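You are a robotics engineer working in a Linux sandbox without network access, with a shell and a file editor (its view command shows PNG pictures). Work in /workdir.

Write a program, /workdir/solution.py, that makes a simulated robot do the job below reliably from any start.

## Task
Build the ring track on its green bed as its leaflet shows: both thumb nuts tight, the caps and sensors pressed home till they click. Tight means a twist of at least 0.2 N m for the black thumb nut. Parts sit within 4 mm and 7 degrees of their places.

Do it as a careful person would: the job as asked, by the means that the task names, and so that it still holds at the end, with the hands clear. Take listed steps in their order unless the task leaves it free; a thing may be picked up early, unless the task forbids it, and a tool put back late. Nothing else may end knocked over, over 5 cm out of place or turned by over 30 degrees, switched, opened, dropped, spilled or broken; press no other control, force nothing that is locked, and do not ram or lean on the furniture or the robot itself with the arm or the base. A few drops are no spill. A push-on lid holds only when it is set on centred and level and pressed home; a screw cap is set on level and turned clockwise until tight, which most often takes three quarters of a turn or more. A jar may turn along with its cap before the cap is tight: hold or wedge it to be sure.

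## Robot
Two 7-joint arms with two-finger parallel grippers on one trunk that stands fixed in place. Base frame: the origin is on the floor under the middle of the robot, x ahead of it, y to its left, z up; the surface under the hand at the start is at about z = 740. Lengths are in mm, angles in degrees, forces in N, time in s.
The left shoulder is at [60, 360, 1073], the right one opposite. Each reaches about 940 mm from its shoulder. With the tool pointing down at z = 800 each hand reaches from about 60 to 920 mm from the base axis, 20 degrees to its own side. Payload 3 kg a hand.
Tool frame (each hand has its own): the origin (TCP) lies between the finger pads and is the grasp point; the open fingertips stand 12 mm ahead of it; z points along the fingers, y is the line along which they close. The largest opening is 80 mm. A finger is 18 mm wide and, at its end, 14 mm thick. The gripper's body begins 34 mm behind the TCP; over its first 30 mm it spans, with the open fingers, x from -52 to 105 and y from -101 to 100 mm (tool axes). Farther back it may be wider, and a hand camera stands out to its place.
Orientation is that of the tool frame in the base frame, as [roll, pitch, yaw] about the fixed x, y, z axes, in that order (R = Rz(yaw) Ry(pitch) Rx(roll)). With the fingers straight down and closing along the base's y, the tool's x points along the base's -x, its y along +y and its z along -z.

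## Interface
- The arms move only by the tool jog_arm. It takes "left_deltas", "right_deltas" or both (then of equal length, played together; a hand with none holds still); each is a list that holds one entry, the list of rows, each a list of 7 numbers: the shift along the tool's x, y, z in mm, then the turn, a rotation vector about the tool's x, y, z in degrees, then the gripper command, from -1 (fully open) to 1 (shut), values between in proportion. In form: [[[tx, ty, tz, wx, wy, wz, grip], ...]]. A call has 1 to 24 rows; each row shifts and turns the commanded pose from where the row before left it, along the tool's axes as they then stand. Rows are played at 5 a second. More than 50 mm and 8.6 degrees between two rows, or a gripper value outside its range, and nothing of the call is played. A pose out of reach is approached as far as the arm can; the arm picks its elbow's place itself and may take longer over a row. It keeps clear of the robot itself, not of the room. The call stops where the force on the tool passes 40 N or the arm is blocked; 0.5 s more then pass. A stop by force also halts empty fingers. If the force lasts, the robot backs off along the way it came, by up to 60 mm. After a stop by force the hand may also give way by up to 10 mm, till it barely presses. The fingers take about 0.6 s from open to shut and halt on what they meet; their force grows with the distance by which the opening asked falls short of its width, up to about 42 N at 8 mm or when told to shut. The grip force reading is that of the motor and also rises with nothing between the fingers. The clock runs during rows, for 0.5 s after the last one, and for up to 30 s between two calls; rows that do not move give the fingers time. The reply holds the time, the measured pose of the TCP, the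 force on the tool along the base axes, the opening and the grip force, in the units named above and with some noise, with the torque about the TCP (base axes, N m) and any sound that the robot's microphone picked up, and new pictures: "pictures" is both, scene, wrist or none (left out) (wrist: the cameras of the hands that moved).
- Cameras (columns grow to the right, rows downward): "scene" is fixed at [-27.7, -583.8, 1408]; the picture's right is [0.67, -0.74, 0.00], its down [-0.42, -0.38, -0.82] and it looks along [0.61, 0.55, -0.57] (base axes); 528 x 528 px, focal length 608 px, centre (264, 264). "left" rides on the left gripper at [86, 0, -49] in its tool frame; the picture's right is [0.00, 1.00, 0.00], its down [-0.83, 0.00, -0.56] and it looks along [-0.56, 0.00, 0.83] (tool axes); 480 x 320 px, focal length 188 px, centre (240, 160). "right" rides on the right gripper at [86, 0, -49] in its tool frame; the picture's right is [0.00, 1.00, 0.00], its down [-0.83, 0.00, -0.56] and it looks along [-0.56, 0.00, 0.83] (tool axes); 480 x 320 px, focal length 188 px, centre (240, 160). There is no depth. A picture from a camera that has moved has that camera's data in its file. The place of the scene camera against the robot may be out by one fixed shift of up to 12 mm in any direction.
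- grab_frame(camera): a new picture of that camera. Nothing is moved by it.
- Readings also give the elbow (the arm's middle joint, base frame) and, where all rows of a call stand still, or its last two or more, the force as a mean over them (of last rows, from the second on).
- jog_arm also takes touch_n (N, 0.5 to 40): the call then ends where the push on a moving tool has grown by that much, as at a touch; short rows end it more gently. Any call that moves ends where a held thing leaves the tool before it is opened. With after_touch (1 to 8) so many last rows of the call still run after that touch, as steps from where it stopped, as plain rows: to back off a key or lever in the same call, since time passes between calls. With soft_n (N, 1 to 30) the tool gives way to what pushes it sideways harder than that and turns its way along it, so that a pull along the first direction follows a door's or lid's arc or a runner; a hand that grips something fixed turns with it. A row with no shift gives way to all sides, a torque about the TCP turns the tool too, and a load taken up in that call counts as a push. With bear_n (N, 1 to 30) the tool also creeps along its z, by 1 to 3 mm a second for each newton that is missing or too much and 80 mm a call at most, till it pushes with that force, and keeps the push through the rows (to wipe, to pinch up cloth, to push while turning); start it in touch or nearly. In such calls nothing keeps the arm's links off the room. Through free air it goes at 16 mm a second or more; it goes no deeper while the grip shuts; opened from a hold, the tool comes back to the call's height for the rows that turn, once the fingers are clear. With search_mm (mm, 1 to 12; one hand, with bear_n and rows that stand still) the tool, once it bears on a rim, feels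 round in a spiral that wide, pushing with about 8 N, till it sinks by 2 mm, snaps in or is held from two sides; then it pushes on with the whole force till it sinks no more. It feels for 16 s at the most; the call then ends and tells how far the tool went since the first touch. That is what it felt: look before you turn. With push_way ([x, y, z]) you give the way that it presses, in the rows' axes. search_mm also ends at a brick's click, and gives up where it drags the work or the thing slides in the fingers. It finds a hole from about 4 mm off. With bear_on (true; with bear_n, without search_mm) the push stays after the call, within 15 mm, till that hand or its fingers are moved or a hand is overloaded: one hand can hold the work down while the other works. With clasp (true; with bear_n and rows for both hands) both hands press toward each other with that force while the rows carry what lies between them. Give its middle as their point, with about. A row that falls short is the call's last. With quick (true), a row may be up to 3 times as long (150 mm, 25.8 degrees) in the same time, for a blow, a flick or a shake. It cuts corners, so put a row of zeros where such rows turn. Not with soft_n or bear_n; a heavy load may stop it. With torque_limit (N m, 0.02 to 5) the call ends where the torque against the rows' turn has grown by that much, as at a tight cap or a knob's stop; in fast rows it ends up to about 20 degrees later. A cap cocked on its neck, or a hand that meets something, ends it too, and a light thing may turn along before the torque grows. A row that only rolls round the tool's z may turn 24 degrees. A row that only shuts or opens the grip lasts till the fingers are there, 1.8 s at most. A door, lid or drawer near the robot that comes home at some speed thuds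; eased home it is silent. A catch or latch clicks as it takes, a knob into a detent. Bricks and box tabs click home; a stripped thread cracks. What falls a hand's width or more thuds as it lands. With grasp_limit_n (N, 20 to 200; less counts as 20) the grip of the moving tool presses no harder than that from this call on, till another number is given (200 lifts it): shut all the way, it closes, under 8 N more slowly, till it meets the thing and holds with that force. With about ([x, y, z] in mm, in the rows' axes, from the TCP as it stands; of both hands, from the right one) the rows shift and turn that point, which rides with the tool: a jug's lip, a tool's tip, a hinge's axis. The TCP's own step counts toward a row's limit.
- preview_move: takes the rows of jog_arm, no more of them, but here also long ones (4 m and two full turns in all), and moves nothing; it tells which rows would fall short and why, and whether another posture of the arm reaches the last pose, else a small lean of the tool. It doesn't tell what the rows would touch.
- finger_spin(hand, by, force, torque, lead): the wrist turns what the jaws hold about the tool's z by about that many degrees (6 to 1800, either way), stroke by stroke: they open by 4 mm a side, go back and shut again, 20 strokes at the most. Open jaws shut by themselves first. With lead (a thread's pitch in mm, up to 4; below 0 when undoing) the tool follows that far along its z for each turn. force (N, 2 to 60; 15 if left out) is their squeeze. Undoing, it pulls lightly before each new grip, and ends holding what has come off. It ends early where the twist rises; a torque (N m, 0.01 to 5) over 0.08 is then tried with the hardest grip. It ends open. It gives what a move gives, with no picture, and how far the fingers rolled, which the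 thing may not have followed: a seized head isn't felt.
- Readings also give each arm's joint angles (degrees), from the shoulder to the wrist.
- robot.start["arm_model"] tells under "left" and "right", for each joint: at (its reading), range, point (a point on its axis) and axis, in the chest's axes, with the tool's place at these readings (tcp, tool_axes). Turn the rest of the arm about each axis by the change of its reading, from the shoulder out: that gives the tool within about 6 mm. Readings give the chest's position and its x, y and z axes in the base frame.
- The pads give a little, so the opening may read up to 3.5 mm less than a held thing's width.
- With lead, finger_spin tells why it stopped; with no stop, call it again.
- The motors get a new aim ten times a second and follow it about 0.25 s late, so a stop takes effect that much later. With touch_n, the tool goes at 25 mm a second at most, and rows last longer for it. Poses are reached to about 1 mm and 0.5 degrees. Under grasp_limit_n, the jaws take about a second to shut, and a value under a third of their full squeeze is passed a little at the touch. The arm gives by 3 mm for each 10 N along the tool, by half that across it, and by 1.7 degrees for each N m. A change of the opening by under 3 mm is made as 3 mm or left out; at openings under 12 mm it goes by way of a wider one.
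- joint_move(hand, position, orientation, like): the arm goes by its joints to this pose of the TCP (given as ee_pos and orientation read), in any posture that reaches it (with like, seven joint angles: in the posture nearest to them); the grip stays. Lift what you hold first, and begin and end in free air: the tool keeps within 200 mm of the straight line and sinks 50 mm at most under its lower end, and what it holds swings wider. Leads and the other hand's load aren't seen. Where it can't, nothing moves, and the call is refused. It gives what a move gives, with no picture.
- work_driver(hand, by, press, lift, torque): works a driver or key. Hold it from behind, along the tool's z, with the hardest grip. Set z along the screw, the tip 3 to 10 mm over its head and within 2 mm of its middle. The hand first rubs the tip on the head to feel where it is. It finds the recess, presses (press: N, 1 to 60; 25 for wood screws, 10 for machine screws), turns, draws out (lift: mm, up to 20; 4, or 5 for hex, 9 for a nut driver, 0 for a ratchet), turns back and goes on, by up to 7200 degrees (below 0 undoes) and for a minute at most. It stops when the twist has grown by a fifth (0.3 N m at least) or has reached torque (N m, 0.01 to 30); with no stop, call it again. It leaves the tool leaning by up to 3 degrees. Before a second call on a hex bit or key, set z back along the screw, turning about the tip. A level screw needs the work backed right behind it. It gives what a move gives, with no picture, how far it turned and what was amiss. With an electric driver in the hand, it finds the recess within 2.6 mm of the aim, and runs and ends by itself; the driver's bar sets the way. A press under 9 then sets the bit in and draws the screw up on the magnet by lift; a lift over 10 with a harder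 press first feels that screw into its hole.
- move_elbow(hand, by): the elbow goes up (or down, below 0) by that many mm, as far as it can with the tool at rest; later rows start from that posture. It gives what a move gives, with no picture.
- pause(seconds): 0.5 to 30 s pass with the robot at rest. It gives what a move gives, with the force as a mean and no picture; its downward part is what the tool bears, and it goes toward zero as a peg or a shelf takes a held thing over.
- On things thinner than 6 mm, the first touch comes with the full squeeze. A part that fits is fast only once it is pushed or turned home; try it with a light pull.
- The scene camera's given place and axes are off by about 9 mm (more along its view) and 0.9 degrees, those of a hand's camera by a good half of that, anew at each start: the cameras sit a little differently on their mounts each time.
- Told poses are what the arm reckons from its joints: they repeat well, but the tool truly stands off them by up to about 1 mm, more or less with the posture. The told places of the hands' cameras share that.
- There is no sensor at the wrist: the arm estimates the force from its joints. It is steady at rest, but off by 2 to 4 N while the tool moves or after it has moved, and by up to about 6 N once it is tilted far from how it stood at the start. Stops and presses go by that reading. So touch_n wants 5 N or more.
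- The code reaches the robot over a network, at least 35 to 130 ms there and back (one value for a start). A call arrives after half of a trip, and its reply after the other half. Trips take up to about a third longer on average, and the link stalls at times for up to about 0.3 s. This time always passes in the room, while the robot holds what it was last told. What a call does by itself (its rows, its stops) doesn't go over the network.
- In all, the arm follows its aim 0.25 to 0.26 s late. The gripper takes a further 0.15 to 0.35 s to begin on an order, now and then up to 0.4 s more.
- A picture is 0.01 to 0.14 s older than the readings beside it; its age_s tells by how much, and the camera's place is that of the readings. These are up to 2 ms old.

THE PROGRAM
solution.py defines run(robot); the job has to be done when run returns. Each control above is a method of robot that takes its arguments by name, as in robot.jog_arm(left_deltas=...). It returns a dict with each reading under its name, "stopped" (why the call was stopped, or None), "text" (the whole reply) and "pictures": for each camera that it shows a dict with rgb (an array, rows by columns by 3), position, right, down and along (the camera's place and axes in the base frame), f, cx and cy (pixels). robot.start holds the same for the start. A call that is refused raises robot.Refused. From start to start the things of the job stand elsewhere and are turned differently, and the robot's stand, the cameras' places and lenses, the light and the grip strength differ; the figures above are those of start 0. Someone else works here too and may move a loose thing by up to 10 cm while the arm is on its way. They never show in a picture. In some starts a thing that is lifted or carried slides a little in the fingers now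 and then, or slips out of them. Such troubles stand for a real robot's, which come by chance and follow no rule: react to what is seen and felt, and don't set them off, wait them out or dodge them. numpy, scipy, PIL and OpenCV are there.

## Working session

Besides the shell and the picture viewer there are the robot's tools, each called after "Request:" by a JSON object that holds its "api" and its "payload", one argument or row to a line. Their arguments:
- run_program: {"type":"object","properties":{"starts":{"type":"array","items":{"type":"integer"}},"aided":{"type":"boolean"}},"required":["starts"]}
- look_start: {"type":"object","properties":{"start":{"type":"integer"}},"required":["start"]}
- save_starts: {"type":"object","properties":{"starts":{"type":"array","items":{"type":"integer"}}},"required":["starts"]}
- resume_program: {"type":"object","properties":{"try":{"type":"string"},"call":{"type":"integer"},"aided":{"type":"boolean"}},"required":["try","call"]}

Start 0 reads:
t: 0.0
left_ee_pos: [406.3, 57.8, 1050.1]
left_orientation: [-179.9, 0.0, 179.9]
left_ft_force: [0.0, 0.0, 0.0]
left_moment: [0.0, 0.0, 0.0]
left_grip_width: 80.1
left_finger_force: 0.0
left_joint angles: [32.9, -13.8, 7.9, 137.1, 2.3, 56.6, 39.2]
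left_elbow: [57.0, 348.1, 1399.0]
right_ee_pos: [500.7, -398.2, 1038.3]
right_orientation: [-180.0, -0.1, -180.0]
right_ft_force: [0.0, 0.0, 0.0]
right_moment: [0.0, 0.0, 0.0]
right_grip_width: 80.1
right_finger_force: 0.0
right_joint angles: [-4.7, -15.8, -0.2, 141.0, -0.1, 54.9, -4.9]
right_elbow: [53.0, -360.0, 1400.1]
chest position: [-0.1, 0.0, 1073.1]
chest axes: [[1.0, 0.0, 0.0], [0.0, 1.0, 0.0], [0.0, 0.0, 1.0]]
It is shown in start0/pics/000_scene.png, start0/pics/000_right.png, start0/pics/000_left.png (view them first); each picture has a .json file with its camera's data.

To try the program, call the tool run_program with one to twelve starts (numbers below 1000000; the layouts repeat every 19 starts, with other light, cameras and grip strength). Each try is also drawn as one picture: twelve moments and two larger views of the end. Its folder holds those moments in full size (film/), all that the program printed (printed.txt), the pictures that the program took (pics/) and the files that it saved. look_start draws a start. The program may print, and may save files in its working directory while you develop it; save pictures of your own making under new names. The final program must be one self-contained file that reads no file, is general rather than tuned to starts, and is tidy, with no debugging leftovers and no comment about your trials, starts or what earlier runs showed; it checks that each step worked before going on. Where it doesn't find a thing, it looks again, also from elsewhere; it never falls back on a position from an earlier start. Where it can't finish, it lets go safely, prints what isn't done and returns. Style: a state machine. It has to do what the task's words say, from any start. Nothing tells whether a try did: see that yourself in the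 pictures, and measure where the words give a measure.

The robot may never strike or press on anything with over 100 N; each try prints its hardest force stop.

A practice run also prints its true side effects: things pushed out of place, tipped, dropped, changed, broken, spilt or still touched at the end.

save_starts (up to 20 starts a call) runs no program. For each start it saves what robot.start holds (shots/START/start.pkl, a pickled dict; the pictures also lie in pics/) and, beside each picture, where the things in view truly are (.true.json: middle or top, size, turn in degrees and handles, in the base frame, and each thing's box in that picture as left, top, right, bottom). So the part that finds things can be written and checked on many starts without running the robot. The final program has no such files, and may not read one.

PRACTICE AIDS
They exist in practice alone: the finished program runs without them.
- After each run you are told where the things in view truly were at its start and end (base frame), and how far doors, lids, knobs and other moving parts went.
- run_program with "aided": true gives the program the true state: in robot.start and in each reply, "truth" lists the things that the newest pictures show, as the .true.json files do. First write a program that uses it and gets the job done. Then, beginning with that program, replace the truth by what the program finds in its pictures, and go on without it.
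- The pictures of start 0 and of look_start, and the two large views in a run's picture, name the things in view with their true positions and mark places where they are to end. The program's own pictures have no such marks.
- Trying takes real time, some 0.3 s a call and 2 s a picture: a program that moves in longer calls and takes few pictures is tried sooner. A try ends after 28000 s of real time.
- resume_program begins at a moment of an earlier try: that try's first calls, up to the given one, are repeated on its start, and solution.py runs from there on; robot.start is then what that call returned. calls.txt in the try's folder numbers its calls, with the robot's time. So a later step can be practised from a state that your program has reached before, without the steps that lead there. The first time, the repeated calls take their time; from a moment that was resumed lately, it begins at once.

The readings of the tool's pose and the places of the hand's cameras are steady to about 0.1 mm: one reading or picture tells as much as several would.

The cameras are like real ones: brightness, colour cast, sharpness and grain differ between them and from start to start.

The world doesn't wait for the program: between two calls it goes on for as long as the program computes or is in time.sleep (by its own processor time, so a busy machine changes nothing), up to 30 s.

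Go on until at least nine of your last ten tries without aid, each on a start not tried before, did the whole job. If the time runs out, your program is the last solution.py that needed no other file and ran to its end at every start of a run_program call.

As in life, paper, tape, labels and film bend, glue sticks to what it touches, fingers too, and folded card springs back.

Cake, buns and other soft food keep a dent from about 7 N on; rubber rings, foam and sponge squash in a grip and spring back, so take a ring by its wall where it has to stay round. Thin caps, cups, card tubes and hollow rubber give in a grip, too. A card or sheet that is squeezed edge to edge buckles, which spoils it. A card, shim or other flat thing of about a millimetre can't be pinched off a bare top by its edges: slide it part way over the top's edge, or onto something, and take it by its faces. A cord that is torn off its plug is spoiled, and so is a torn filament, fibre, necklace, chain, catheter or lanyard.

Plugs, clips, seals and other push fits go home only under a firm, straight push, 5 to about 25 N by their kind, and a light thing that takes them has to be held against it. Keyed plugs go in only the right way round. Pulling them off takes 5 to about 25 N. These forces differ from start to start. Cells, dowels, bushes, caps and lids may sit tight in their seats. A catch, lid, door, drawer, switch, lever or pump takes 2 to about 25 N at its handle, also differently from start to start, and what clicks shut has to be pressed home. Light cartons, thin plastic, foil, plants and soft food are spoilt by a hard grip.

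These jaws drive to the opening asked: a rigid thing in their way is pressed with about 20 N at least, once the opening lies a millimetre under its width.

```bash
cd /workdir; ls -laR . | head -50; cat start0/pics/*.json; nproc; free -g; python3 -c "import cv2, numpy, scipy; print(cv2.__version__, numpy.__version__, scipy.__version__)"
```

```text
.:
total 16
drwxr-xr-x  4 agent agent 4096 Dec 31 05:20 .
drwxr-xr-x 22 root  root  4096 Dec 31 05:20 ..
drwxr-xr-x  2 agent agent 4096 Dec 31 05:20 pics
drwxr-xr-x  3 agent agent 4096 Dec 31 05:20 start0

./pics:
total 8
drwxr-xr-x 2 agent agent 4096 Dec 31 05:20 .
drwxr-xr-x 4 agent agent 4096 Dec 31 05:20 ..

./start0:
total 12
drwxr-xr-x 3 agent agent 4096 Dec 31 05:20 .
drwxr-xr-x 4 agent agent 4096 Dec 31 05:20 ..
drwxr-xr-x 2 agent agent 4096 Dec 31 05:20 pics

./start0/pics:
total 888
drwxr-xr-x 2 agent agent   4096 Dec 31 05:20 .
drwxr-xr-x 3 agent agent   4096 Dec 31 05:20 ..
-rw-r--r-- 1 agent agent    194 Jan  1  1970 000_left.json
-rw-r--r-- 1 agent agent 205121 Jan  1  1970 000_left.png
-rw-r--r-- 1 agent agent    193 Jan  1  1970 000_right.json
-rw-r--r-- 1 agent agent 222557 Jan  1  1970 000_right.png
-rw-r--r-- 1 agent agent    197 Jan  1  1970 000_scene.json
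-rw-r--r-- 1 agent agent 451762 Jan  1  1970 000_scene.png
{"position": [319.5, 58.1, 1098.9], "right": [0.0028, 1.0, -0.0002], "down": [0.8267, -0.0021, 0.5625], "along": [0.5625, -0.0017, -0.8267], "f": 187.7, "cx": 240.0, "cy": 160.0, "age_s": 0.087}{"position": [414.6, -397.4, 1088.6], "right": [0.0007, 1.0, 0.001], "down": [0.8276, -0.0011, 0.5614], "along": [0.5614, 0.0003, -0.8276], "f": 187.7, "cx": 240.0, "cy": 160.0, "age_s": 0.076}{"position": [-27.7, -583.8, 1408.0], "right": [0.6695, -0.7428, 0.0], "down": [-0.4213, -0.3797, -0.8236], "along": [0.6118, 0.5514, -0.5672], "f": 607.9, "cx": 264.0, "cy": 264.0, "age_s": 0.081}2
               total        used        free      shared  buff/cache   available
Mem:               3           0           3           0           0           3
Swap:              0           0           0
4.12.0 2.3.5 1.16.1
```

View /workdir/start0/pics/000_scene.png

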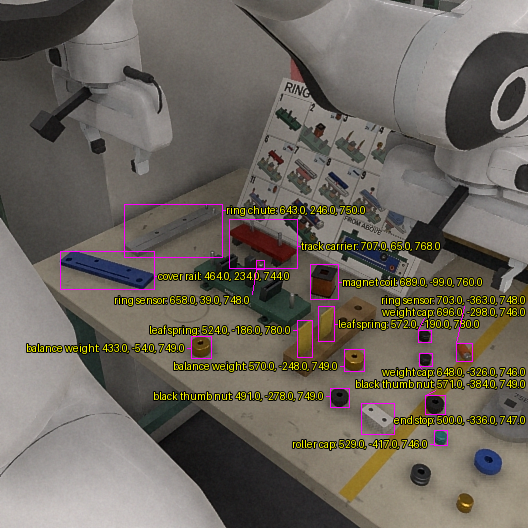

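View /workdir/start0/pics/000_right.png

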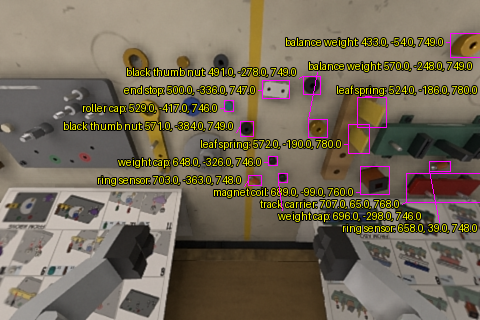

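View /workdir/start0/pics/000_left.png

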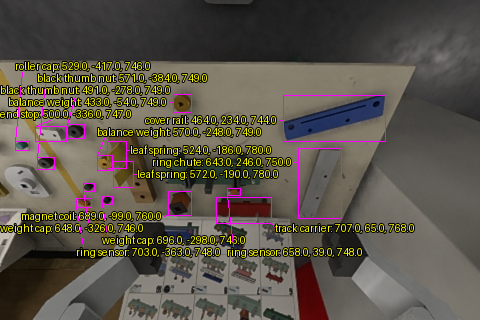

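Request:
{"api": "save_starts", "payload": {
  "starts": [0,1,2,3,4,5,6,7,8,9,10,11,12,13,14,15,16,17,18]
}}

```text
shots/0: start.pkl, pics/000_scene.true.json, pics/000_right.true.json, pics/000_left.true.json
shots/1: start.pkl, pics/000_scene.true.json, pics/000_right.true.json, pics/000_left.true.json
shots/2: start.pkl, pics/000_scene.true.json, pics/000_right.true.json, pics/000_left.true.json
shots/3: start.pkl, pics/000_scene.true.json, pics/000_right.true.json, pics/000_left.true.json
shots/4: start.pkl, pics/000_scene.true.json, pics/000_right.true.json, pics/000_left.true.json
shots/5: start.pkl, pics/000_scene.true.json, pics/000_right.true.json, pics/000_left.true.json
shots/6: start.pkl, pics/000_scene.true.json, pics/000_right.true.json, pics/000_left.true.json
shots/7: start.pkl, pics/000_scene.true.json, pics/000_right.true.json, pics/000_left.true.json
shots/8: start.pkl, pics/000_scene.true.json, pics/000_right.true.json, pics/000_left.true.json
shots/9: start.pkl, pics/000_scene.true.json, pics/000_right.true.json, pics/000_left.true.json
shots/10: start.pkl, pics/000_scene.true.json, pics/000_right.true.json, pics/000_left.true.json
shots/11: start.pkl, pics/000_scene.true.json, pics/000_right.true.json, pics/000_left.true.json
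shots/12: start.pkl, pics/000_scene.true.json, pics/000_right.true.json, pics/000_left.true.json
shots/13: start.pkl, pics/000_scene.true.json, pics/000_right.true.json, pics/000_left.true.json
shots/14: start.pkl, pics/000_scene.true.json, pics/000_right.true.json, pics/000_left.true.json
shots/15: start.pkl, pics/000_scene.true.json, pics/000_right.true.json, pics/000_left.true.json
shots/16: start.pkl, pics/000_scene.true.json, pics/000_right.true.json, pics/000_left.true.json
shots/17: start.pkl, pics/000_scene.true.json, pics/000_right.true.json, pics/000_left.true.json
shots/18: start.pkl, pics/000_scene.true.json, pics/000_right.true.json, pics/000_left.true.json
```

Request:
{"api": "look_start", "payload": {
  "start": 1
}}

```text
t: 0.0
left_ee_pos: [552.9, 315.1, 1084.9]
left_orientation: [180.0, 0.0, -180.0]
left_ft_force: [0.0, 0.0, 0.0]
left_moment: [0.0, 0.0, 0.0]
left_grip_width: 80.1
left_finger_force: 0.0
left_joint angles: [1.4, -9.6, 3.6, 127.4, 0.7, 62.2, 4.7]
left_elbow: [87.7, 354.0, 1397.9]
right_ee_pos: [584.0, -193.2, 1115.3]
right_orientation: [179.9, 0.1, -180.0]
right_ft_force: [0.0, 0.0, 0.0]
right_moment: [0.0, 0.0, 0.0]
right_grip_width: 80.1
right_finger_force: 0.0
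right_joint angles: [13.2, -1.4, 4.4, 113.6, 0.2, 67.7, 17.5]
right_elbow: [131.0, -337.2, 1391.1]
chest position: [0.0, -0.0, 1072.9]
chest axes: [[1.0, 0.0, 0.0], [0.0, 1.0, 0.0], [0.0, 0.0, 1.0]]
pictures: runs/002_start1/pics/000_scene.png, runs/002_start1/pics/000_right.png, runs/002_start1/pics/000_left.png
```

```bash
cd /workdir; ls -R shots/0; cat shots/0/pics/000_scene.true.json; echo; python3 -c "
import pickle
d=pickle.load(open('shots/0/start.pkl','rb'))
for k,v in d.items():
    if k=='pictures':
        for c,p in v.items(): print(c,{a:(b if a!='rgb' else b.shape) for a,b in p.items()})
    else: print(repr(k),v)
"
```

```text
shots/0:
pics
start.pkl

shots/0/pics:
000_left.json
000_left.png
000_left.true.json
000_right.json
000_right.png
000_right.true.json
000_scene.json
000_scene.png
000_scene.true.json
{"time_s": 0.0, "things": [{"name": "leaf spring", "centre": [524.0, -186.0, 780.0], "size": [3.0, 30.0, 68.0], "yaw": -90.0, "tilt": 3, "foot_top_z": [746.0, 814.0], "box": [297, 320, 312, 357]}, {"name": "leaf spring", "centre": [572.0, -190.0, 780.0], "size": [3.0, 30.0, 68.0], "yaw": -90.0, "tilt": 3, "foot_top_z": [746.0, 814.0], "box": [318, 306, 334, 341]}, {"name": "magnet coil", "centre": [689.0, -99.0, 760.0], "size": [38.0, 38.0, 40.0], "yaw": 20.0, "tilt": 0, "foot_top_z": [740.0, 780.0], "box": [310, 264, 338, 299]}, {"name": "balance weight", "centre": [433.0, -54.0, 749.0], "size": [30.0, 29.0, 18.0], "yaw": -80.0, "tilt": 0, "foot_top_z": [740.0, 758.0], "box": [191, 336, 211, 358]}, {"name": "balance weight", "centre": [570.0, -248.0, 749.0], "size": [30.0, 29.0, 18.0], "yaw": -41.0, "tilt": 0, "foot_top_z": [740.0, 758.0], "box": [344, 349, 364, 371]}, {"name": "track carrier", "centre": [707.0, 65.0, 768.0], "size": [140.0, 42.0, 55.0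], "yaw": -91.0, "tilt": 0, "foot_top_z": [740.0, 795.0], "box": [229, 219, 297, 268]}, {"name": "ring chute", "centre": [643.0, 246.0, 750.0], "size": [220.0, 44.0, 21.0], "yaw": -2.0, "tilt": 0, "foot_top_z": [740.0, 761.0], "box": [124, 204, 222, 257]}, {"name": "cover rail", "centre": [464.0, 234.0, 744.0], "size": [185.0, 40.0, 9.0], "yaw": -72.0, "tilt": 0, "foot_top_z": [740.0, 749.0], "box": [60, 251, 154, 289]}, {"name": "end stop", "centre": [500.0, -336.0, 747.0], "size": [22.0, 42.0, 14.0], "yaw": -7.0, "tilt": 0, "foot_top_z": [740.0, 754.0], "box": [361, 403, 394, 434]}, {"name": "weight cap", "centre": [648.0, -326.0, 746.0], "size": [18.0, 18.0, 13.0], "yaw": 102.0, "tilt": 0, "foot_top_z": [740.0, 753.0], "box": [419, 353, 432, 366]}, {"name": "weight cap", "centre": [696.0, -298.0, 746.0], "size": [18.0, 18.0, 13.0], "yaw": -16.0, "tilt": 0, "foot_top_z": [740.0, 753.0], "box": [418, 330, 431, 342]}, {"name": "black thumb nut", "centre": [491.0, -278.0, 749.0], "size": [26.0, 25.0, 18.0], "yaw": 117.0, "tilt": 0, "foot_top_z": [740.0, 758.0], "box": [330, 388, 349, 407]}, {"name": "black thumb nut", "centre": [571.0, -384.0, 749.0], "size": [26.0, 25.0, 18.0], "yaw": -147.0, "tilt": 0, "foot_top_z": [740.0, 758.0], "box": [425, 395, 445, 414]}, {"name": "ring sensor", "centre": [703.0, -363.0, 748.0], "size": [16.0, 16.0, 33.0], "yaw": -128.0, "tilt": 90, "foot_top_z": [740.0, 756.0], "box": [456, 343, 472, 361]}, {"name": "ring sensor", "centre": [658.0, 39.0, 748.0], "size": [16.0, 16.0, 33.0], "yaw": -63.0, "tilt": 90, "foot_top_z": [740.0, 756.0], "box": [256, 260, 264, 269]}, {"name": "roller cap", "centre": [529.0, -417.0, 746.0], "size": [16.0, 16.0, 13.0], "yaw": -90.0, "tilt": 0, "foot_top_z": [740.0, 753.0], "box": [434, 430, 447, 445]}]}
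'stopped' None
'text' t: 0.0
left_ee_pos: [406.3, 57.8, 1050.1]
left_orientation: [-179.9, 0.0, 179.9]
left_ft_force: [0.0, 0.0, 0.0]
left_moment: [0.0, 0.0, 0.0]
left_grip_width: 80.1
left_finger_force: 0.0
left_joint angles: [32.9, -13.8, 7.9, 137.1, 2.3, 56.6, 39.2]
left_elbow: [57.0, 348.1, 1399.0]
right_ee_pos: [500.7, -398.2, 1038.3]
right_orientation: [-180.0, -0.1, -180.0]
right_ft_force: [0.0, 0.0, 0.0]
right_moment: [0.0, 0.0, 0.0]
right_grip_width: 80.1
right_finger_force: 0.0
right_joint angles: [-4.7, -15.8, -0.2, 141.0, -0.1, 54.9, -4.9]
right_elbow: [53.0, -360.0, 1400.1]
chest position: [-0.1, 0.0, 1073.1]
chest axes: [[1.0, 0.0, 0.0], [0.0, 1.0, 0.0], [0.0, 0.0, 1.0]]
't' 0.0
'left_ee_pos' [406.3, 57.8, 1050.1]
'left_orientation' [-179.9, 0.0, 179.9]
'left_ft_force' [0.0, 0.0, 0.0]
'left_moment' [0.0, 0.0, 0.0]
'left_grip_width' 80.1
'left_finger_force' 0.0
'left_joint angles' [32.9, -13.8, 7.9, 137.1, 2.3, 56.6, 39.2]
'left_elbow' [57.0, 348.1, 1399.0]
'right_ee_pos' [500.7, -398.2, 1038.3]
'right_orientation' [-180.0, -0.1, -180.0]
'right_ft_force' [0.0, 0.0, 0.0]
'right_moment' [0.0, 0.0, 0.0]
'right_grip_width' 80.1
'right_finger_force' 0.0
'right_joint angles' [-4.7, -15.8, -0.2, 141.0, -0.1, 54.9, -4.9]
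'right_elbow' [53.0, -360.0, 1400.1]
'chest position' [-0.1, 0.0, 1073.1]
'chest axes' [[1.0, 0.0, 0.0], [0.0, 1.0, 0.0], [0.0, 0.0, 1.0]]
scene {'position': array([ -27.7, -583.8, 1408. ]), 'right': array([ 0.6695, -0.7428,  0.    ]), 'down': array([-0.4213, -0.3797, -0.8236]), 'along': array([ 0.6118,  0.5514, -0.5672]), 'f': 607.9, 'cx': 264.0, 'cy': 264.0, 'age_s': 0.081, 'rgb': (528, 528, 3)}
right {'position': array([ 414.6, -397.4, 1088.6]), 'right': array([7.e-04, 1.e+00, 1.e-03]), 'down': array([ 0.8276, -0.0011,  0.5614]), 'along': array([ 5.614e-01,  3.000e-04, -8.276e-01]), 'f': 187.7, 'cx': 240.0, 'cy': 160.0, 'age_s': 0.076, 'rgb': (320, 480, 3)}
left {'position': array([ 319.5,   58.1, 1098.9]), 'right': array([ 2.8e-03,  1.0e+00, -2.0e-04]), 'down': array([ 0.8267, -0.0021,  0.5625]), 'along': array([ 0.5625, -0.0017, -0.8267]), 'f': 187.7, 'cx': 240.0, 'cy': 160.0, 'age_s': 0.087, 'rgb': (320, 480, 3)}
'arm_model' {'left': {'at': [32.87, -13.79, 7.93, 137.06, 2.3, 56.59, 39.2], 'range': [[-164.0, 164.0], [-99.0, 99.0], [-164.0, 164.0], [6.0, 174.0], [-164.0, 164.0], [-33.0, 179.0], [-209.0, 119.0]], 'point': [[60.0, 360.0, 0.0], [60.0, 360.0, 0.0], [-3.3, 400.9, 306.9], [57.2, 348.3, 326.4], [338.2, 113.7, 184.0], [338.2, 113.7, 184.0], [406.3, 57.9, 77.1]], 'axis': [[0.0, 0.0, -1.0], [0.5428, 0.8399, 0.0], [0.2002, -0.1294, -0.9712], [0.6501, 0.7591, 0.0329], [-0.6459, 0.5294, 0.55], [0.6335, 0.7737, -0.0006], [-0.0001, 0.0009, 1.0]], 'slides': [False, False, False, False, False, False, False], 'tcp': [406.4, 57.8, -22.9], 'tool_axes': [[-1.0, 0.002, -0.0001], [0.002, 1.0, -0.0009], [0.0001, -0.0009, -1.0]]}, 'right': {'at': [-4.7, -15.81, -0.23, 141.04, -0.05, 54.85, -4.9], 'range': [[-164.0, 164.0], [-99.0, 99.0], [-164.0, 164.0], [6.0, 174.0], [-164.0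, 164.0], [-33.0, 179.0], [-209.0, 119.0]], 'point': [[60.0, -360.0, 0.0], [60.0, -360.0, 0.0], [-25.8, -352.9, 304.0], [53.3, -359.8, 326.5], [413.2, -390.7, 172.4], [413.2, -390.7, 172.4], [500.8, -398.1, 65.3]], 'axis': [[0.0, 0.0, 1.0], [0.082, 0.9966, 0.0], [-0.2716, 0.0223, 0.9622], [0.0859, 0.9963, 0.0011], [0.8139, -0.0695, -0.5768], [0.0854, 0.9963, 0.0004], [-0.0014, 0.0005, -1.0]], 'slides': [False, False, False, False, False, False, False], 'tcp': [500.6, -398.1, -34.7], 'tool_axes': [[-1.0, -0.0001, 0.0014], [-0.0001, 1.0, 0.0005], [-0.0014, 0.0005, -1.0]]}}
```

View /workdir/runs/002_start1/pics/000_scene.png

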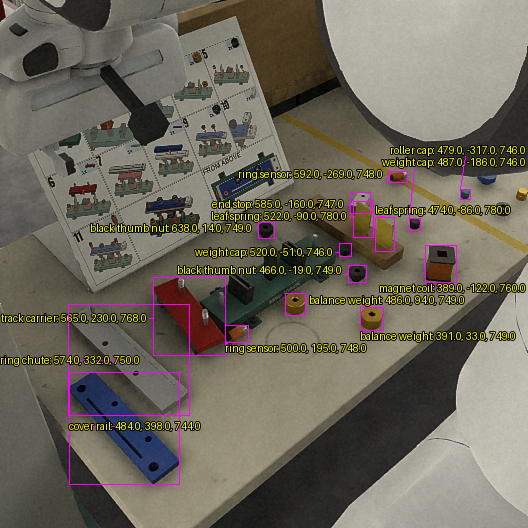

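```bash
cd /workdir; mkdir -p v; cat > sheet.py <<'E'
import pickle,numpy as np,cv2,json
for g in range(0,19,6):
    ims=[]
    for s in range(g,g+6):
        if s<19:
            d=pickle.load(open(f'shots/{s}/start.pkl','rb'))
            im=d['pictures']['scene']['rgb'][:,:,::-1].copy()
            cv2.putText(im,str(s),(10,30),0,1,(0,0,255),2)
            print(s,d['pictures']['scene']['position'],d['pictures']['scene']['f'],d['pictures']['left']['f'],d['pictures']['right']['f'],im.shape,d['pictures']['left']['rgb'].shape,d['left_ee_pos'],d['right_ee_pos'],d['chest position'])
        else: im=np.zeros((528,528,3),np.uint8)
        ims.append(cv2.resize(im,(528,528)))
    cv2.imwrite(f'v/sheet{g}.png',np.vstack([np.hstack(ims[:3]),np.hstack(ims[3:])]))
E
python3 sheet.py; cat shots/0/pics/000_right.true.json | python3 -c "
import json,sys
for t in json.load(sys.stdin)['things']: print(t['name'])"
```

```text
0 [ -27.7 -583.8 1408. ] 607.9 187.7 187.7 (528, 528, 3) (320, 480, 3) [406.3, 57.8, 1050.1] [500.7, -398.2, 1038.3] [-0.1, 0.0, 1073.1]
1 [   3.   589.5 1465.6] 677.1 187.7 187.7 (528, 528, 3) (320, 480, 3) [552.9, 315.1, 1084.9] [584.0, -193.2, 1115.3] [0.0, -0.0, 1072.9]
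2 [  88.9 -668.3 1350. ] 474.9 187.7 187.7 (528, 528, 3) (320, 480, 3) [581.4, 134.6, 1072.3] [542.0, -370.4, 1100.0] [0.1, -0.1, 1073.0]
3 [ 176.9  748.2 1442.2] 598.8 187.7 187.7 (528, 528, 3) (320, 480, 3) [449.7, 262.8, 1053.6] [594.2, -113.9, 1031.1] [-0.0, 0.3, 1073.0]
4 [ 215.8 -576.7 1102.5] 542.1 187.7 187.7 (528, 528, 3) (320, 480, 3) [479.4, 254.1, 1012.3] [595.7, -160.5, 1060.1] [0.1, 0.1, 1073.1]
5 [ 336.7  769.2 1505.8] 575.2 187.7 187.7 (528, 528, 3) (320, 480, 3) [611.0, 278.9, 1101.9] [491.9, -216.8, 1063.5] [-0.0, 0.0, 1073.0]
6 [ 125.7   96.7 1756.1] 535.3 187.7 187.7 (528, 528, 3) (320, 480, 3) [611.7, 242.1, 1054.0] [534.1, -186.9, 1059.1] [-0.1, -0.1, 1073.0]
7 [ 359.6   89.6 1798.4] 657.0 187.7 187.7 (528, 528, 3) (320, 480, 3) [569.7, 170.7, 1067.0] [496.5, -287.8, 1013.4] [0.0, 0.2, 1073.2]
8 [ 221.8  713.9 1487.3] 641.5 187.7 187.7 (528, 528, 3) (320, 480, 3) [635.5, 231.4, 1012.3] [592.7, -313.3, 1009.3] [-0.2, -0.0, 1072.9]
9 [ -43.2  631.5 1366.2] 639.2 187.7 187.7 (528, 528, 3) (320, 480, 3) [585.9, 278.2, 1074.3] [478.3, -217.3, 1107.4] [0.2, -0.1, 1073.1]
10 [ -36.2 -642.7 1351.6] 707.6 187.7 187.7 (528, 528, 3) (320, 480, 3) [502.0, 258.6, 1053.0] [576.8, -240.1, 1061.8] [-0.0, 0.0, 1073.0]
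11 [ 101.7  796.4 1399.9] 603.4 187.7 187.7 (528, 528, 3) (320, 480, 3) [542.6, 297.0, 1030.8] [505.7, -192.9, 1031.5] [0.1, -0.0, 1073.1]
12 [ 221.8  651.8 1496.5] 725.3 187.7 187.7 (528, 528, 3) (320, 480, 3) [664.7, 154.0, 1036.3] [540.4, -317.6, 1032.6] [0.0, 0.3, 1073.0]
13 [ 204.9 -629.6 1280.9] 587.7 187.7 187.7 (528, 528, 3) (320, 480, 3) [515.7, 178.3, 1107.7] [509.8, -157.3, 1111.9] [0.0, -0.1, 1073.1]
14 [ 396.  -737.7 1346.7] 611.2 187.7 187.7 (528, 528, 3) (320, 480, 3) [485.3, 184.5, 1083.0] [460.5, -253.6, 1080.1] [0.0, 0.0, 1073.1]
15 [ 298.5  -27.5 1772.1] 641.4 187.7 187.7 (528, 528, 3) (320, 480, 3) [666.8, 171.9, 1079.9] [552.8, -337.7, 1100.0] [0.1, -0.1, 1072.9]
16 [ 205.2 -660.6 1365.8] 526.4 187.7 187.7 (528, 528, 3) (320, 480, 3) [600.9, 204.6, 1025.5] [587.1, -313.3, 1071.1] [-0.1, -0.0, 1072.9]
17 [  24.5  580.9 1401.6] 710.4 187.7 187.7 (528, 528, 3) (320, 480, 3) [562.6, 124.5, 1089.2] [421.6, -294.6, 1058.7] [-0.1, 0.2, 1073.0]
18 [  30.9  599.  1414.2] 694.1 187.7 187.7 (528, 528, 3) (320, 480, 3) [518.3, 141.3, 1053.7] [454.7, -243.1, 1059.9] [-0.1, 0.1, 1073.0]
leaf spring
leaf spring
magnet coil
balance weight
balance weight
track carrier
ring chute
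cover rail
end stop
weight cap
weight cap
black thumb nut
black thumb nut
ring sensor
ring sensor
roller cap
```

View /workdir/v/sheet0.png

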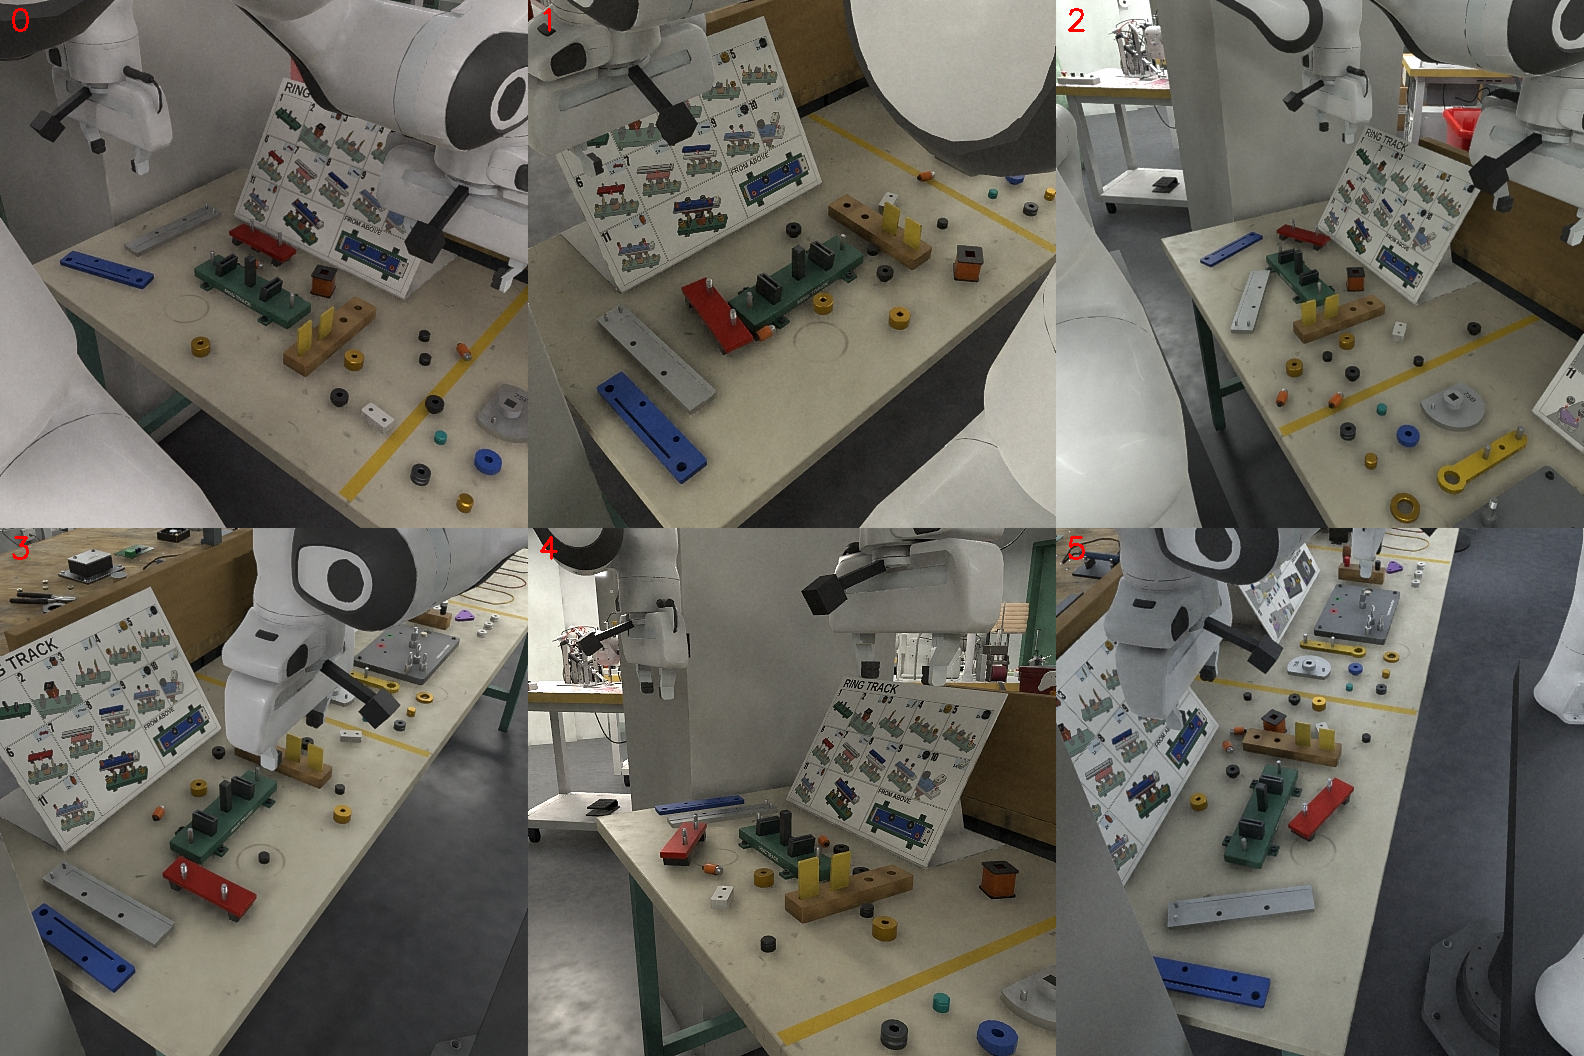

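View /workdir/v/sheet6.png

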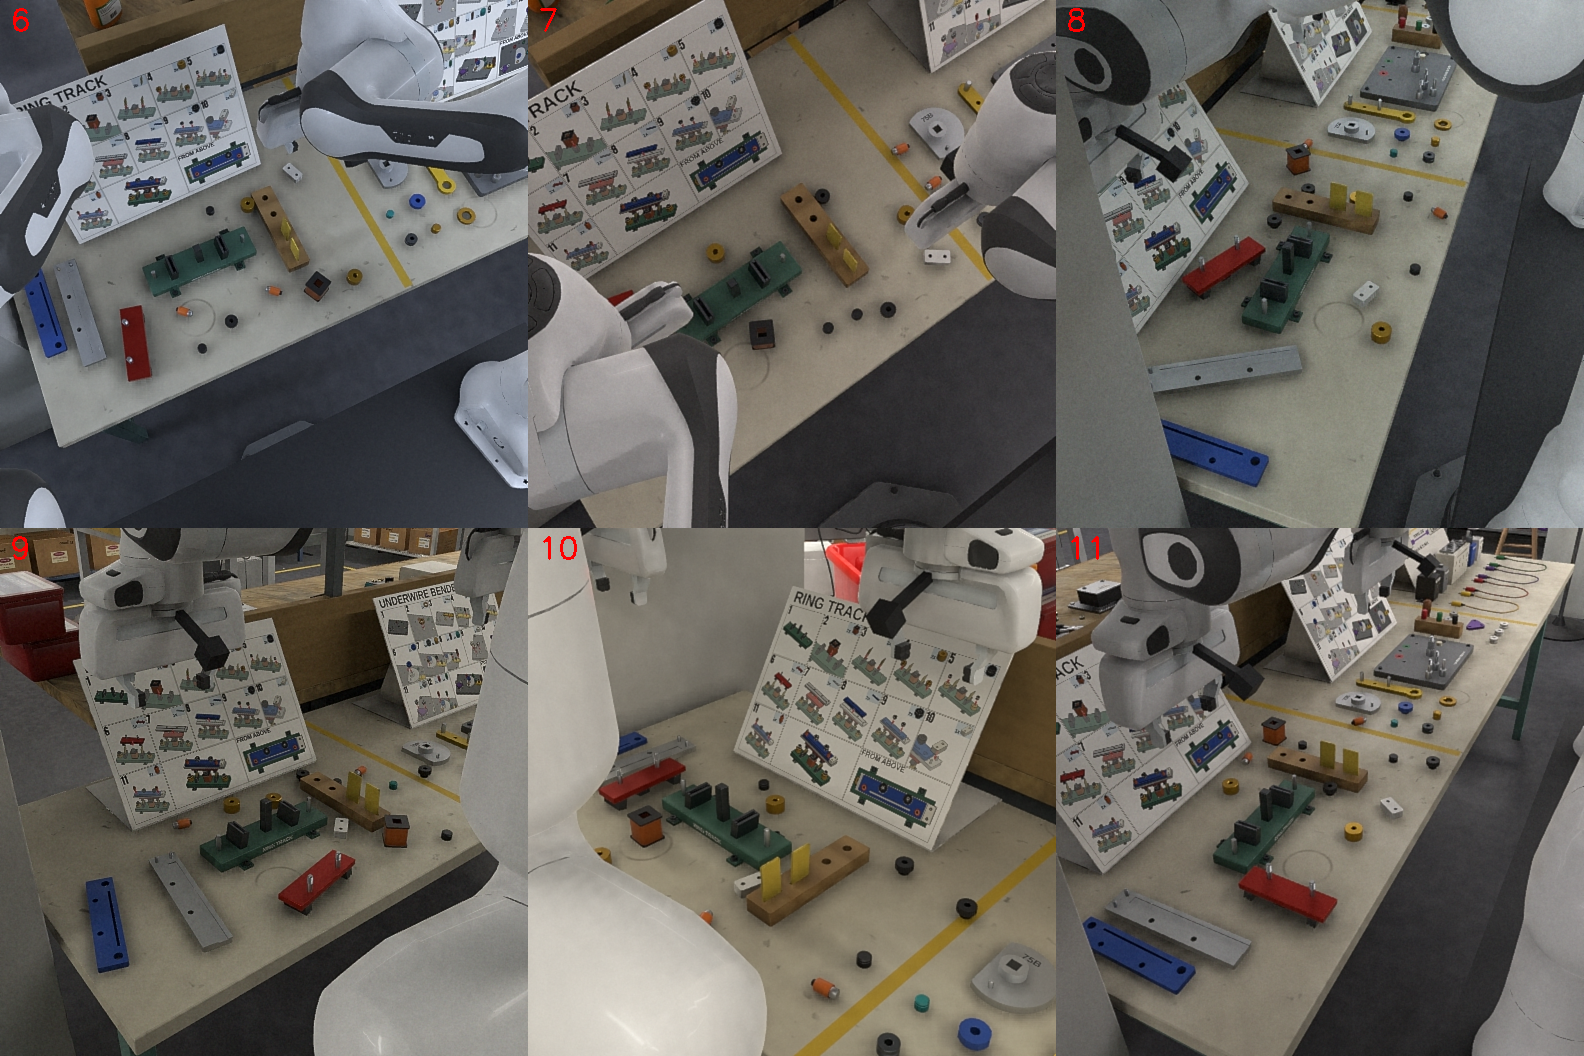

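```bash
cd /workdir; cat > tr.py <<'E'
import json,glob
def truth(s):
    T={}
    for c in ['scene','left','right']:
        for t in json.load(open(f'shots/{s}/pics/000_{c}.true.json'))['things']:
            T[(t['name'],tuple(t['centre']))]=t
    return sorted(T.values(),key=lambda t:t['name'])
if __name__=='__main__':
    ab={'balance weight':'W','black thumb nut':'N','cover rail':'rail','end stop':'stop','leaf spring':'spr','magnet coil':'coil','ring chute':'chute','ring sensor':'S','roller cap':'rc','track carrier':'car','weight cap':'c'}
    for s in range(19):
        print(s,' '.join(f"{ab.get(t['name'],t['name'])}({t['centre'][0]:.0f},{t['centre'][1]:.0f}"+(f",{t['yaw']:.0f})" if ab.get(t['name']) not in('W','N','c','rc') else ')') for t in truth(s)))
E
python3 tr.py
```

```text
0 W(433,-54) W(570,-248) N(491,-278) N(571,-384) rail(464,234,-72) stop(500,-336,-7) spr(524,-186,-90) spr(572,-190,-90) coil(689,-99,20) chute(643,246,-2) S(703,-363,-128) S(658,39,-63) rc(529,-417) car(707,65,-91) c(648,-326) c(696,-298)
1 W(391,33) W(486,94) N(466,-19) N(638,14) rail(484,398,-179) stop(585,-160,21) spr(474,-86,-90) spr(522,-90,-90) coil(389,-122,-140) chute(574,332,2) S(592,-269,-109) S(500,195,176) rc(479,-317) car(565,230,170) c(520,-51) c(487,-186)
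2 W(468,-103) W(351,-117) N(701,-196) N(429,-182) rail(414,350,-157) stop(573,-127,-47) spr(424,-36,-90) spr(472,-40,-90) coil(591,55,154) chute(370,118,-123) S(301,-168,49) S(375,-216,27) ring track leaflet(756,140,-90) car(588,296,-61) c(552,-210) c(417,-118)
3 W(726,111) W(480,33) N(758,8) N(633,-112) rail(660,464,-3) stop(575,-187,-60) spr(574,-36,-90) spr(622,-40,-90) coil(759,-169,155) chute(680,387,1) S(742,201,-71) S(699,-215,44) rc(579,-267) car(565,293,1) c(537,188) c(516,-28)
4 W(563,67) W(621,-135) N(719,88) N(690,-2) rail(625,459,-5) stop(487,45,141) spr(574,-36,-90) spr(622,-40,-90) coil(835,-129,67) chute(639,372,-5) S(511,135,-56) S(723,144,75) rc(579,-267) car(508,239,-126) c(634,-84) c(485,-88)
5 W(578,-188) W(714,144) N(682,57) N(632,-187) rail(579,455,-177) stop(548,-103,-150) spr(524,-36,-90) spr(572,-40,-90) coil(645,-85,-20) chute(567,329,23) S(717,-9,135) S(714,-61,17) rc(529,-267) car(496,112,-111) c(459,-108) c(736,-178)
6 W(384,-229) W(622,-100) N(761,-225) N(401,33) rail(574,357,0) stop(655,-222,-70) spr(474,-136,-90) spr(522,-140,-90) coil(393,-149,26) chute(545,294,-1) S(459,108,-133) S(424,-69,47) ring track leaflet(790,46,-87) car(435,214,-13) c(643,-23) c(377,104)
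7 W(722,-23) W(592,-323) bending roller(509,-427,-90) N(700,-227) N(479,-195) rail(653,310,-3) stop(504,-318,-38) spr(574,-186,-90) spr(622,-190,-90) coil(562,-6,61) chute(725,244,-179) S(611,-399,92) S(695,-393,79) car(680,159,166) c(503,-151) c(512,-100)
8 W(450,-190) W(322,101) N(568,-77) N(544,-183) rail(490,364,0) stop(367,31,-20) spr(424,-136,-90) spr(472,-140,-90) coil(593,-256,138) chute(512,244,32) S(301,-209,-25) S(602,-330,83) car(594,64,-114) c(307,-52) c(366,-238) wire former(534,-426,-90)
9 W(756,81) W(722,12) bending roller(509,-327,-90) N(625,-290) N(759,-90) rail(619,393,-19) stop(584,-26,42) spr(574,-86,-90) spr(622,-90,-90) coil(508,-77,49) chute(591,277,-10) S(707,-195,13) S(760,182,76) car(490,111,103) c(461,-153) c(703,-129)
10 W(320,98) W(586,27) N(588,-318) N(602,-210) rail(482,367,1) stop(432,-89,77) spr(424,-136,-90) spr(472,-140,-90) coil(402,104,88) chute(510,292,-3) S(343,-101,28) S(369,-280,-79) car(472,212,2) c(616,86) c(434,-281) wire former(534,-426,-90)
11 W(407,95) W(658,79) N(494,8) N(356,-154) rail(569,446,-1) stop(376,7,-126) spr(474,-36,-90) spr(522,-40,-90) coil(678,-108,174) chute(544,383,0) S(549,-239,-127) S(683,-13,102) rc(479,-267) car(429,275,178) c(611,-106) c(431,-141)
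12 W(447,-200) W(691,45) N(724,-103) N(670,-97) rail(648,291,-84) stop(544,-312,52) spr(524,-136,-90) spr(572,-140,-90) coil(429,-130,-126) chute(495,251,-148) S(503,-238,-170) S(455,-280,-178) rc(529,-367) car(482,14,-76) c(737,-199) c(720,-260)
13 W(528,99) W(534,25) bending roller(509,-327,-90) N(591,-162) N(645,-144) rail(610,415,1) stop(714,0,7) spr(574,-86,-90) spr(622,-90,-90) coil(480,-122,-123) chute(616,333,-12) S(736,238,116) S(776,-138,40) car(545,212,151) c(638,-262) c(760,-49)
14 W(617,-11) W(633,-131) bending roller(609,-427,-90) N(775,-353) N(794,-298) rail(727,307,-1) stop(806,-233,9) spr(674,-186,-90) spr(722,-190,-90) coil(601,-317,91) chute(658,241,2) S(885,-98,40) S(840,126,-89) car(617,88,38) c(819,9) c(704,-352)
15 W(681,-290) W(580,-257) N(559,-71) N(740,-116) rail(636,300,4) stop(502,-52,82) spr(574,-186,-90) spr(622,-190,-90) coil(562,8,-167) chute(644,233,0) S(628,-368,10) S(503,-2,146) rc(579,-417) car(667,156,-164) c(518,-200) c(534,-367)
16 W(805,-279) W(420,9) N(553,-279) N(512,67) rail(611,360,4) stop(748,-244,9) spr(524,-136,-90) spr(572,-140,-90) coil(612,-225,172) chute(569,294,0) S(716,-115,62) S(400,-279,-107) rc(529,-367) car(440,160,107) c(492,14) c(764,-195)
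17 W(746,-59) W(754,-179) bending roller(509,-427,-90) N(751,70) N(513,-290) rail(634,311,2) stop(782,-422,-86) spr(574,-186,-90) spr(622,-190,-90) coil(488,-20,-137) chute(665,237,-4) S(606,-327,115) S(629,-288,-117) car(635,152,-15) c(470,-236) c(527,-156)
18 W(434,-19) W(584,-233) N(458,-231) N(522,-351) rail(525,304,5) stop(665,-339,-87) spr(474,-186,-90) spr(522,-190,-90) coil(400,-233,7) chute(453,185,-2) S(574,122,98) S(412,-325,-18) rc(479,-417) car(414,71,168) c(382,-2) c(477,-382)
```

```bash
cd /workdir; python3 - <<'E'
from tr import truth
for s in (2,6):
    for t in truth(s):
        if 'leaflet' in t['name']: print(t)
E
mkdir -p dev; cat > dev/base.py <<'E'
import math, pickle, os, time, json
import numpy as np, cv2
from scipy.spatial.transform import Rotation as Rot

def rz(a):
    a=math.radians(a); c,s=math.cos(a),math.sin(a)
    return np.array([[c,-s,0],[s,c,0],[0,0,1.]])
def ry(a): return Rot.from_euler('y',a,degrees=True).as_matrix()
def rx(a): return Rot.from_euler('x',a,degrees=True).as_matrix()
DOWN=np.diag([-1.,1,-1])
def down(yaw=0,lean=0): return rz(yaw)@DOWN@ry(lean)

class Arm:
    def __init__(s,robot,side):
        s.robot=robot; s.side=side; s.r=robot.start
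        s.grip=-1 if s.r[side+'_finger_force']<5 and s.r[side+'_grip_width']>78 else (1 if s.r[side+'_finger_force']>5 else 1-s.r[side+'_grip_width']/40)
    @property
    def p(s): return np.array(s.r[s.side+'_ee_pos'])
    @property
    def R(s): return Rot.from_euler('xyz',s.r[s.side+'_orientation'],degrees=True).as_matrix()
    def info(s,tag=''):
        r=s.r; k=s.side
        print(tag,'t',r['t'],'p',r[k+'_ee_pos'],'o',r[k+'_orientation'],'F',r[k+'_ft_force'],'M',r[k+'_moment'],'w',r[k+'_grip_width'],'ff',r[k+'_finger_force'],'stop',r['stopped'],[l for l in r['text'].split('\n') if not l.startswith(('left_','right_','chest','t:'))])
    def jog(s,rows,**kw):
        kw.setdefault('pictures','none')
        s.r=s.robot.jog_arm(**{s.side+'_deltas':[[[float(v) for v in r] for r in rows]]},**kw)
        return s.r
    def rows(s,p,R=None,step=45,turn=8):
        p0,R0=s.p,s.R
        if R is None: R=R0
        rv=Rot.from_matrix(R0.T@R).as_rotvec(degrees=True)
        n=max(1,math.ceil(np.linalg.norm(p-p0)/step),math.ceil(np.linalg.norm(rv)/turn))
        rows=[];Rc=R0
        for i in range(n):
            rows.append([*(Rc.T@(p-p0)/n),*(rv/n),s.grip]); Rc=Rc@Rot.from_rotvec(rv/n,degrees=True).as_matrix()
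        return rows
    def go(s,p,R=None,step=45,turn=8,**kw):
        rows=s.rows(np.array(p,float),R,step,turn)
        for i in range(0,len(rows),24):
            s.jog(rows[i:i+24],**kw)
            if s.r['stopped']: break
        return s.r
    def width(s,w,**kw):
        s.grip=float(np.clip(1-w/40,-1,1))
        return s.jog([[0,0,0,0,0,0,s.grip]],**kw)
    def snap(s,name,cam=None):
        cam=cam or s.side
        r=s.robot.grab_frame(camera=cam)
        p=dict(r['pictures'][cam]); p['tp']=s.p; p['tR']=s.R; p['w']=s.r[s.side+'_grip_width']; p['truth']=r.get('truth'); p['side']=cam
        pickle.dump(p,open(name+'.pkl','wb'))
        return r
E
cat dev/base.py > solution.py; cat >> solution.py <<'E'

def run(robot):
    print(os.getcwd(), os.listdir('.'), os.path.exists('/workdir/dev/base.py'), dir(robot))
    L=Arm(robot,'left'); R=Arm(robot,'right')
    R.go([400,-400,1050]); R.info()
    L.go([450,400,1050]); L.info()
    r=L.snap('sc','scene'); print(r.keys()); print(r['text']); print(r.get('truth'))
    L.go([600,46,1000],down(0,-25)); L.info(); r=L.snap('a0'); print(r.get('truth'))
    L.go([680,46,950],down(0,-25)); L.info(); L.snap('a1')
E
```

```text
{'name': 'ring track leaflet', 'centre': [756.0, 140.0, 873.0], 'size': [420.0, 193.0, 265.0], 'yaw': -90.0, 'tilt': 0, 'foot_top_z': [740.0, 1005.0], 'box': [340, 137, 480, 289]}
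{'name': 'ring track leaflet', 'centre': [790.0, 46.0, 873.0], 'size': [420.0, 193.0, 265.0], 'yaw': -87.0, 'tilt': 0, 'foot_top_z': [740.0, 1005.0], 'box': [247, 156, 480, 320]}
```

Request:
{"api": "run_program", "payload": {
  "starts": [6],
  "aided": true
}}

```text
start 6: the program ran to its end; ended at 8 s after 7 calls; force stops 1, the hardest at 59 N; side effects: none; picture: runs/003_start6/film.png
truly, at the start (base frame, mm): leaf spring middle [474.0, -136.0, 780.0], turned -90.0 degrees; leaf spring middle [522.0, -140.0, 780.0], turned -90.0 degrees; magnet coil middle [393.0, -149.0, 760.0], turned 26.0 degrees; balance weight middle [384.0, -229.0, 749.0], turned 129.0 degrees; balance weight middle [622.0, -100.0, 749.0], turned 9.0 degrees; track carrier middle [435.0, 214.0, 768.0], turned -13.0 degrees; ring chute middle [545.0, 294.0, 750.0], turned -1.0 degrees; cover rail middle [574.0, 357.0, 744.0], turned 0.0 degrees; end stop middle [655.0, -222.0, 747.0], turned -70.0 degrees; weight cap middle [643.0, -23.0, 746.0], turned 142.0 degrees; weight cap middle [377.0, 104.0, 746.0], turned -108.0 degrees; black thumb nut middle [761.0, -225.0, 749.0], turned -80.0 degrees; black thumb nut middle [401.0, 33.0, 749.0], turned 73.0 degrees; ring sensor middle [459.0, 108.0, 748.0], turned -133.0 degrees; ring sensor middle [424.0, -69.0, 748.0], turned 47.0 degrees; ring track leaflet middle [790.0, 46.0, 873.0], turned -87.0 degrees
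truly, at the end (base frame, mm): leaf spring middle [474.0, -136.0, 780.0], turned -90.0 degrees; leaf spring middle [522.0, -140.0, 780.0], turned -90.0 degrees; magnet coil middle [393.0, -149.0, 760.0], turned 26.0 degrees; balance weight middle [384.0, -229.0, 749.0], turned 129.0 degrees; balance weight middle [622.0, -100.0, 749.0], turned 9.0 degrees; track carrier middle [435.0, 214.0, 768.0], turned -13.0 degrees; ring chute middle [545.0, 294.0, 750.0], turned -1.0 degrees; cover rail middle [574.0, 357.0, 744.0], turned 0.0 degrees; end stop middle [655.0, -222.0, 747.0], turned -70.0 degrees; weight cap middle [643.0, -23.0, 746.0], turned 142.0 degrees; weight cap middle [377.0, 104.0, 746.0], turned -108.0 degrees; black thumb nut middle [761.0, -225.0, 749.0], turned -80.0 degrees; black thumb nut middle [401.0, 33.0, 749.0], turned 73.0 degrees; ring sensor middle [459.0, 108.0, 748.0], turned -133.0 degrees; ring sensor middle [424.0, -69.0, 748.0], turned 47.0 degrees; ring track leaflet middle [790.0, 46.0, 873.0], turned -87.0 degrees
me': 'leaf spring', 'centre': [474.0, -136.0, 780.0], 'size': [3.0, 30.0, 68.0], 'yaw': -90.0, 'tilt': 3, 'foot_top_z': [746.0, 814.0]}, {'name': 'leaf spring', 'centre': [522.0, -140.0, 780.0], 'size': [3.0, 30.0, 68.0], 'yaw': -90.0, 'tilt': 3, 'foot_top_z': [746.0, 814.0]}, {'name': 'magnet coil', 'centre': [393.0, -149.0, 760.0], 'size': [38.0, 38.0, 40.0], 'yaw': 26.0, 'tilt': 0, 'foot_top_z': [740.0, 780.0]}, {'name': 'balance weight', 'centre': [384.0, -229.0, 749.0], 'size': [30.0, 29.0, 18.0], 'yaw': 129.0, 'tilt': 0, 'foot_top_z': [740.0, 758.0]}, {'name': 'balance weight', 'centre': [622.0, -100.0, 749.0], 'size': [30.0, 29.0, 18.0], 'yaw': 9.0, 'tilt': 0, 'foot_top_z': [740.0, 758.0]}, {'name': 'track carrier',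 'centre': [435.0, 214.0, 768.0], 'size': [140.0, 42.0, 55.0], 'yaw': -13.0, 'tilt': 0, 'foot_top_z': [740.0, 795.0]}, {'name': 'ring chute', 'centre': [545.0, 294.0, 750.0], 'size': [220.0, 44.0, 21.0], 'yaw': -1.0, 'tilt': 0, 'foot_top_z': [740.0, 761.0]}, {'name': 'cover rail', 'centre': [574.0, 357.0, 744.0], 'size': [185.0, 40.0, 9.0], 'yaw': 0.0, 'tilt': 0, 'foot_top_z': [740.0, 749.0]}, {'name': 'end stop', 'centre': [655.0, -222.0, 747.0], 'size': [22.0, 42.0, 14.0], 'yaw': -70.0, 'tilt': 0, 'foot_top_z': [740.0, 754.0]}, {'name': 'weight cap', 'centre': [643.0, -23.0, 746.0], 'size': [18.0, 18.0, 13.0], 'yaw': 142.0, 'tilt': 0, 'foot_top_z': [740.0, 753.0]}, {'name': 'weight cap', 'centre': [377.0, 104.0, 746.0], 'size': [18.0, 18.0, 13.0], 'yaw': -108.0, 'tilt': 0, 'foot_top_z': [740.0, 753.0]}, {'name': 'black thumb nut', 'centre': [761.0, -225.0, 749.0], 'size': [26.0, 25.0, 18.0], 'yaw': -80.0, 'tilt': 0, 'foot_top_z': [740.0, 758.0]}, {'name': 'black thumb nut', 'centre': [401.0, 33.0, 749.0], 'size': [26.0, 25.0, 18.0], 'yaw': 73.0, 'tilt': 0, 'foot_top_z': [740.0, 758.0]}, {'name': 'ring sensor', 'centre': [459.0, 108.0, 748.0], 'size': [16.0, 16.0, 33.0], 'yaw': -133.0, 'tilt': 90, 'foot_top_z': [740.0, 756.0]}, {'name': 'ring sensor', 'centre': [424.0, -69.0, 748.0], 'size': [16.0, 16.0, 33.0], 'yaw': 47.0, 'tilt': 90, 'foot_top_z': [740.0, 756.0]}, {'name': 'ring track leaflet', 'centre': [790.0, 46.0, 873.0], 'size': [420.0, 193.0, 265.0], 'yaw': -87.0, 'tilt': 0, 'foot_top_z': [740.0, 1005.0]}]
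 t 7.4 p [681.0, 45.5, 951.8] o [-179.8, 25.2, -179.9] F [2.3, -1.2, 0.7] M [-0.04, 0.3, 0.13] w 80.1 ff 0.0 stop None ["left joints allow a turn about the tool's z of: [280.0, -120.0]", 'stops so far: 1, the hardest at 59 N']
```

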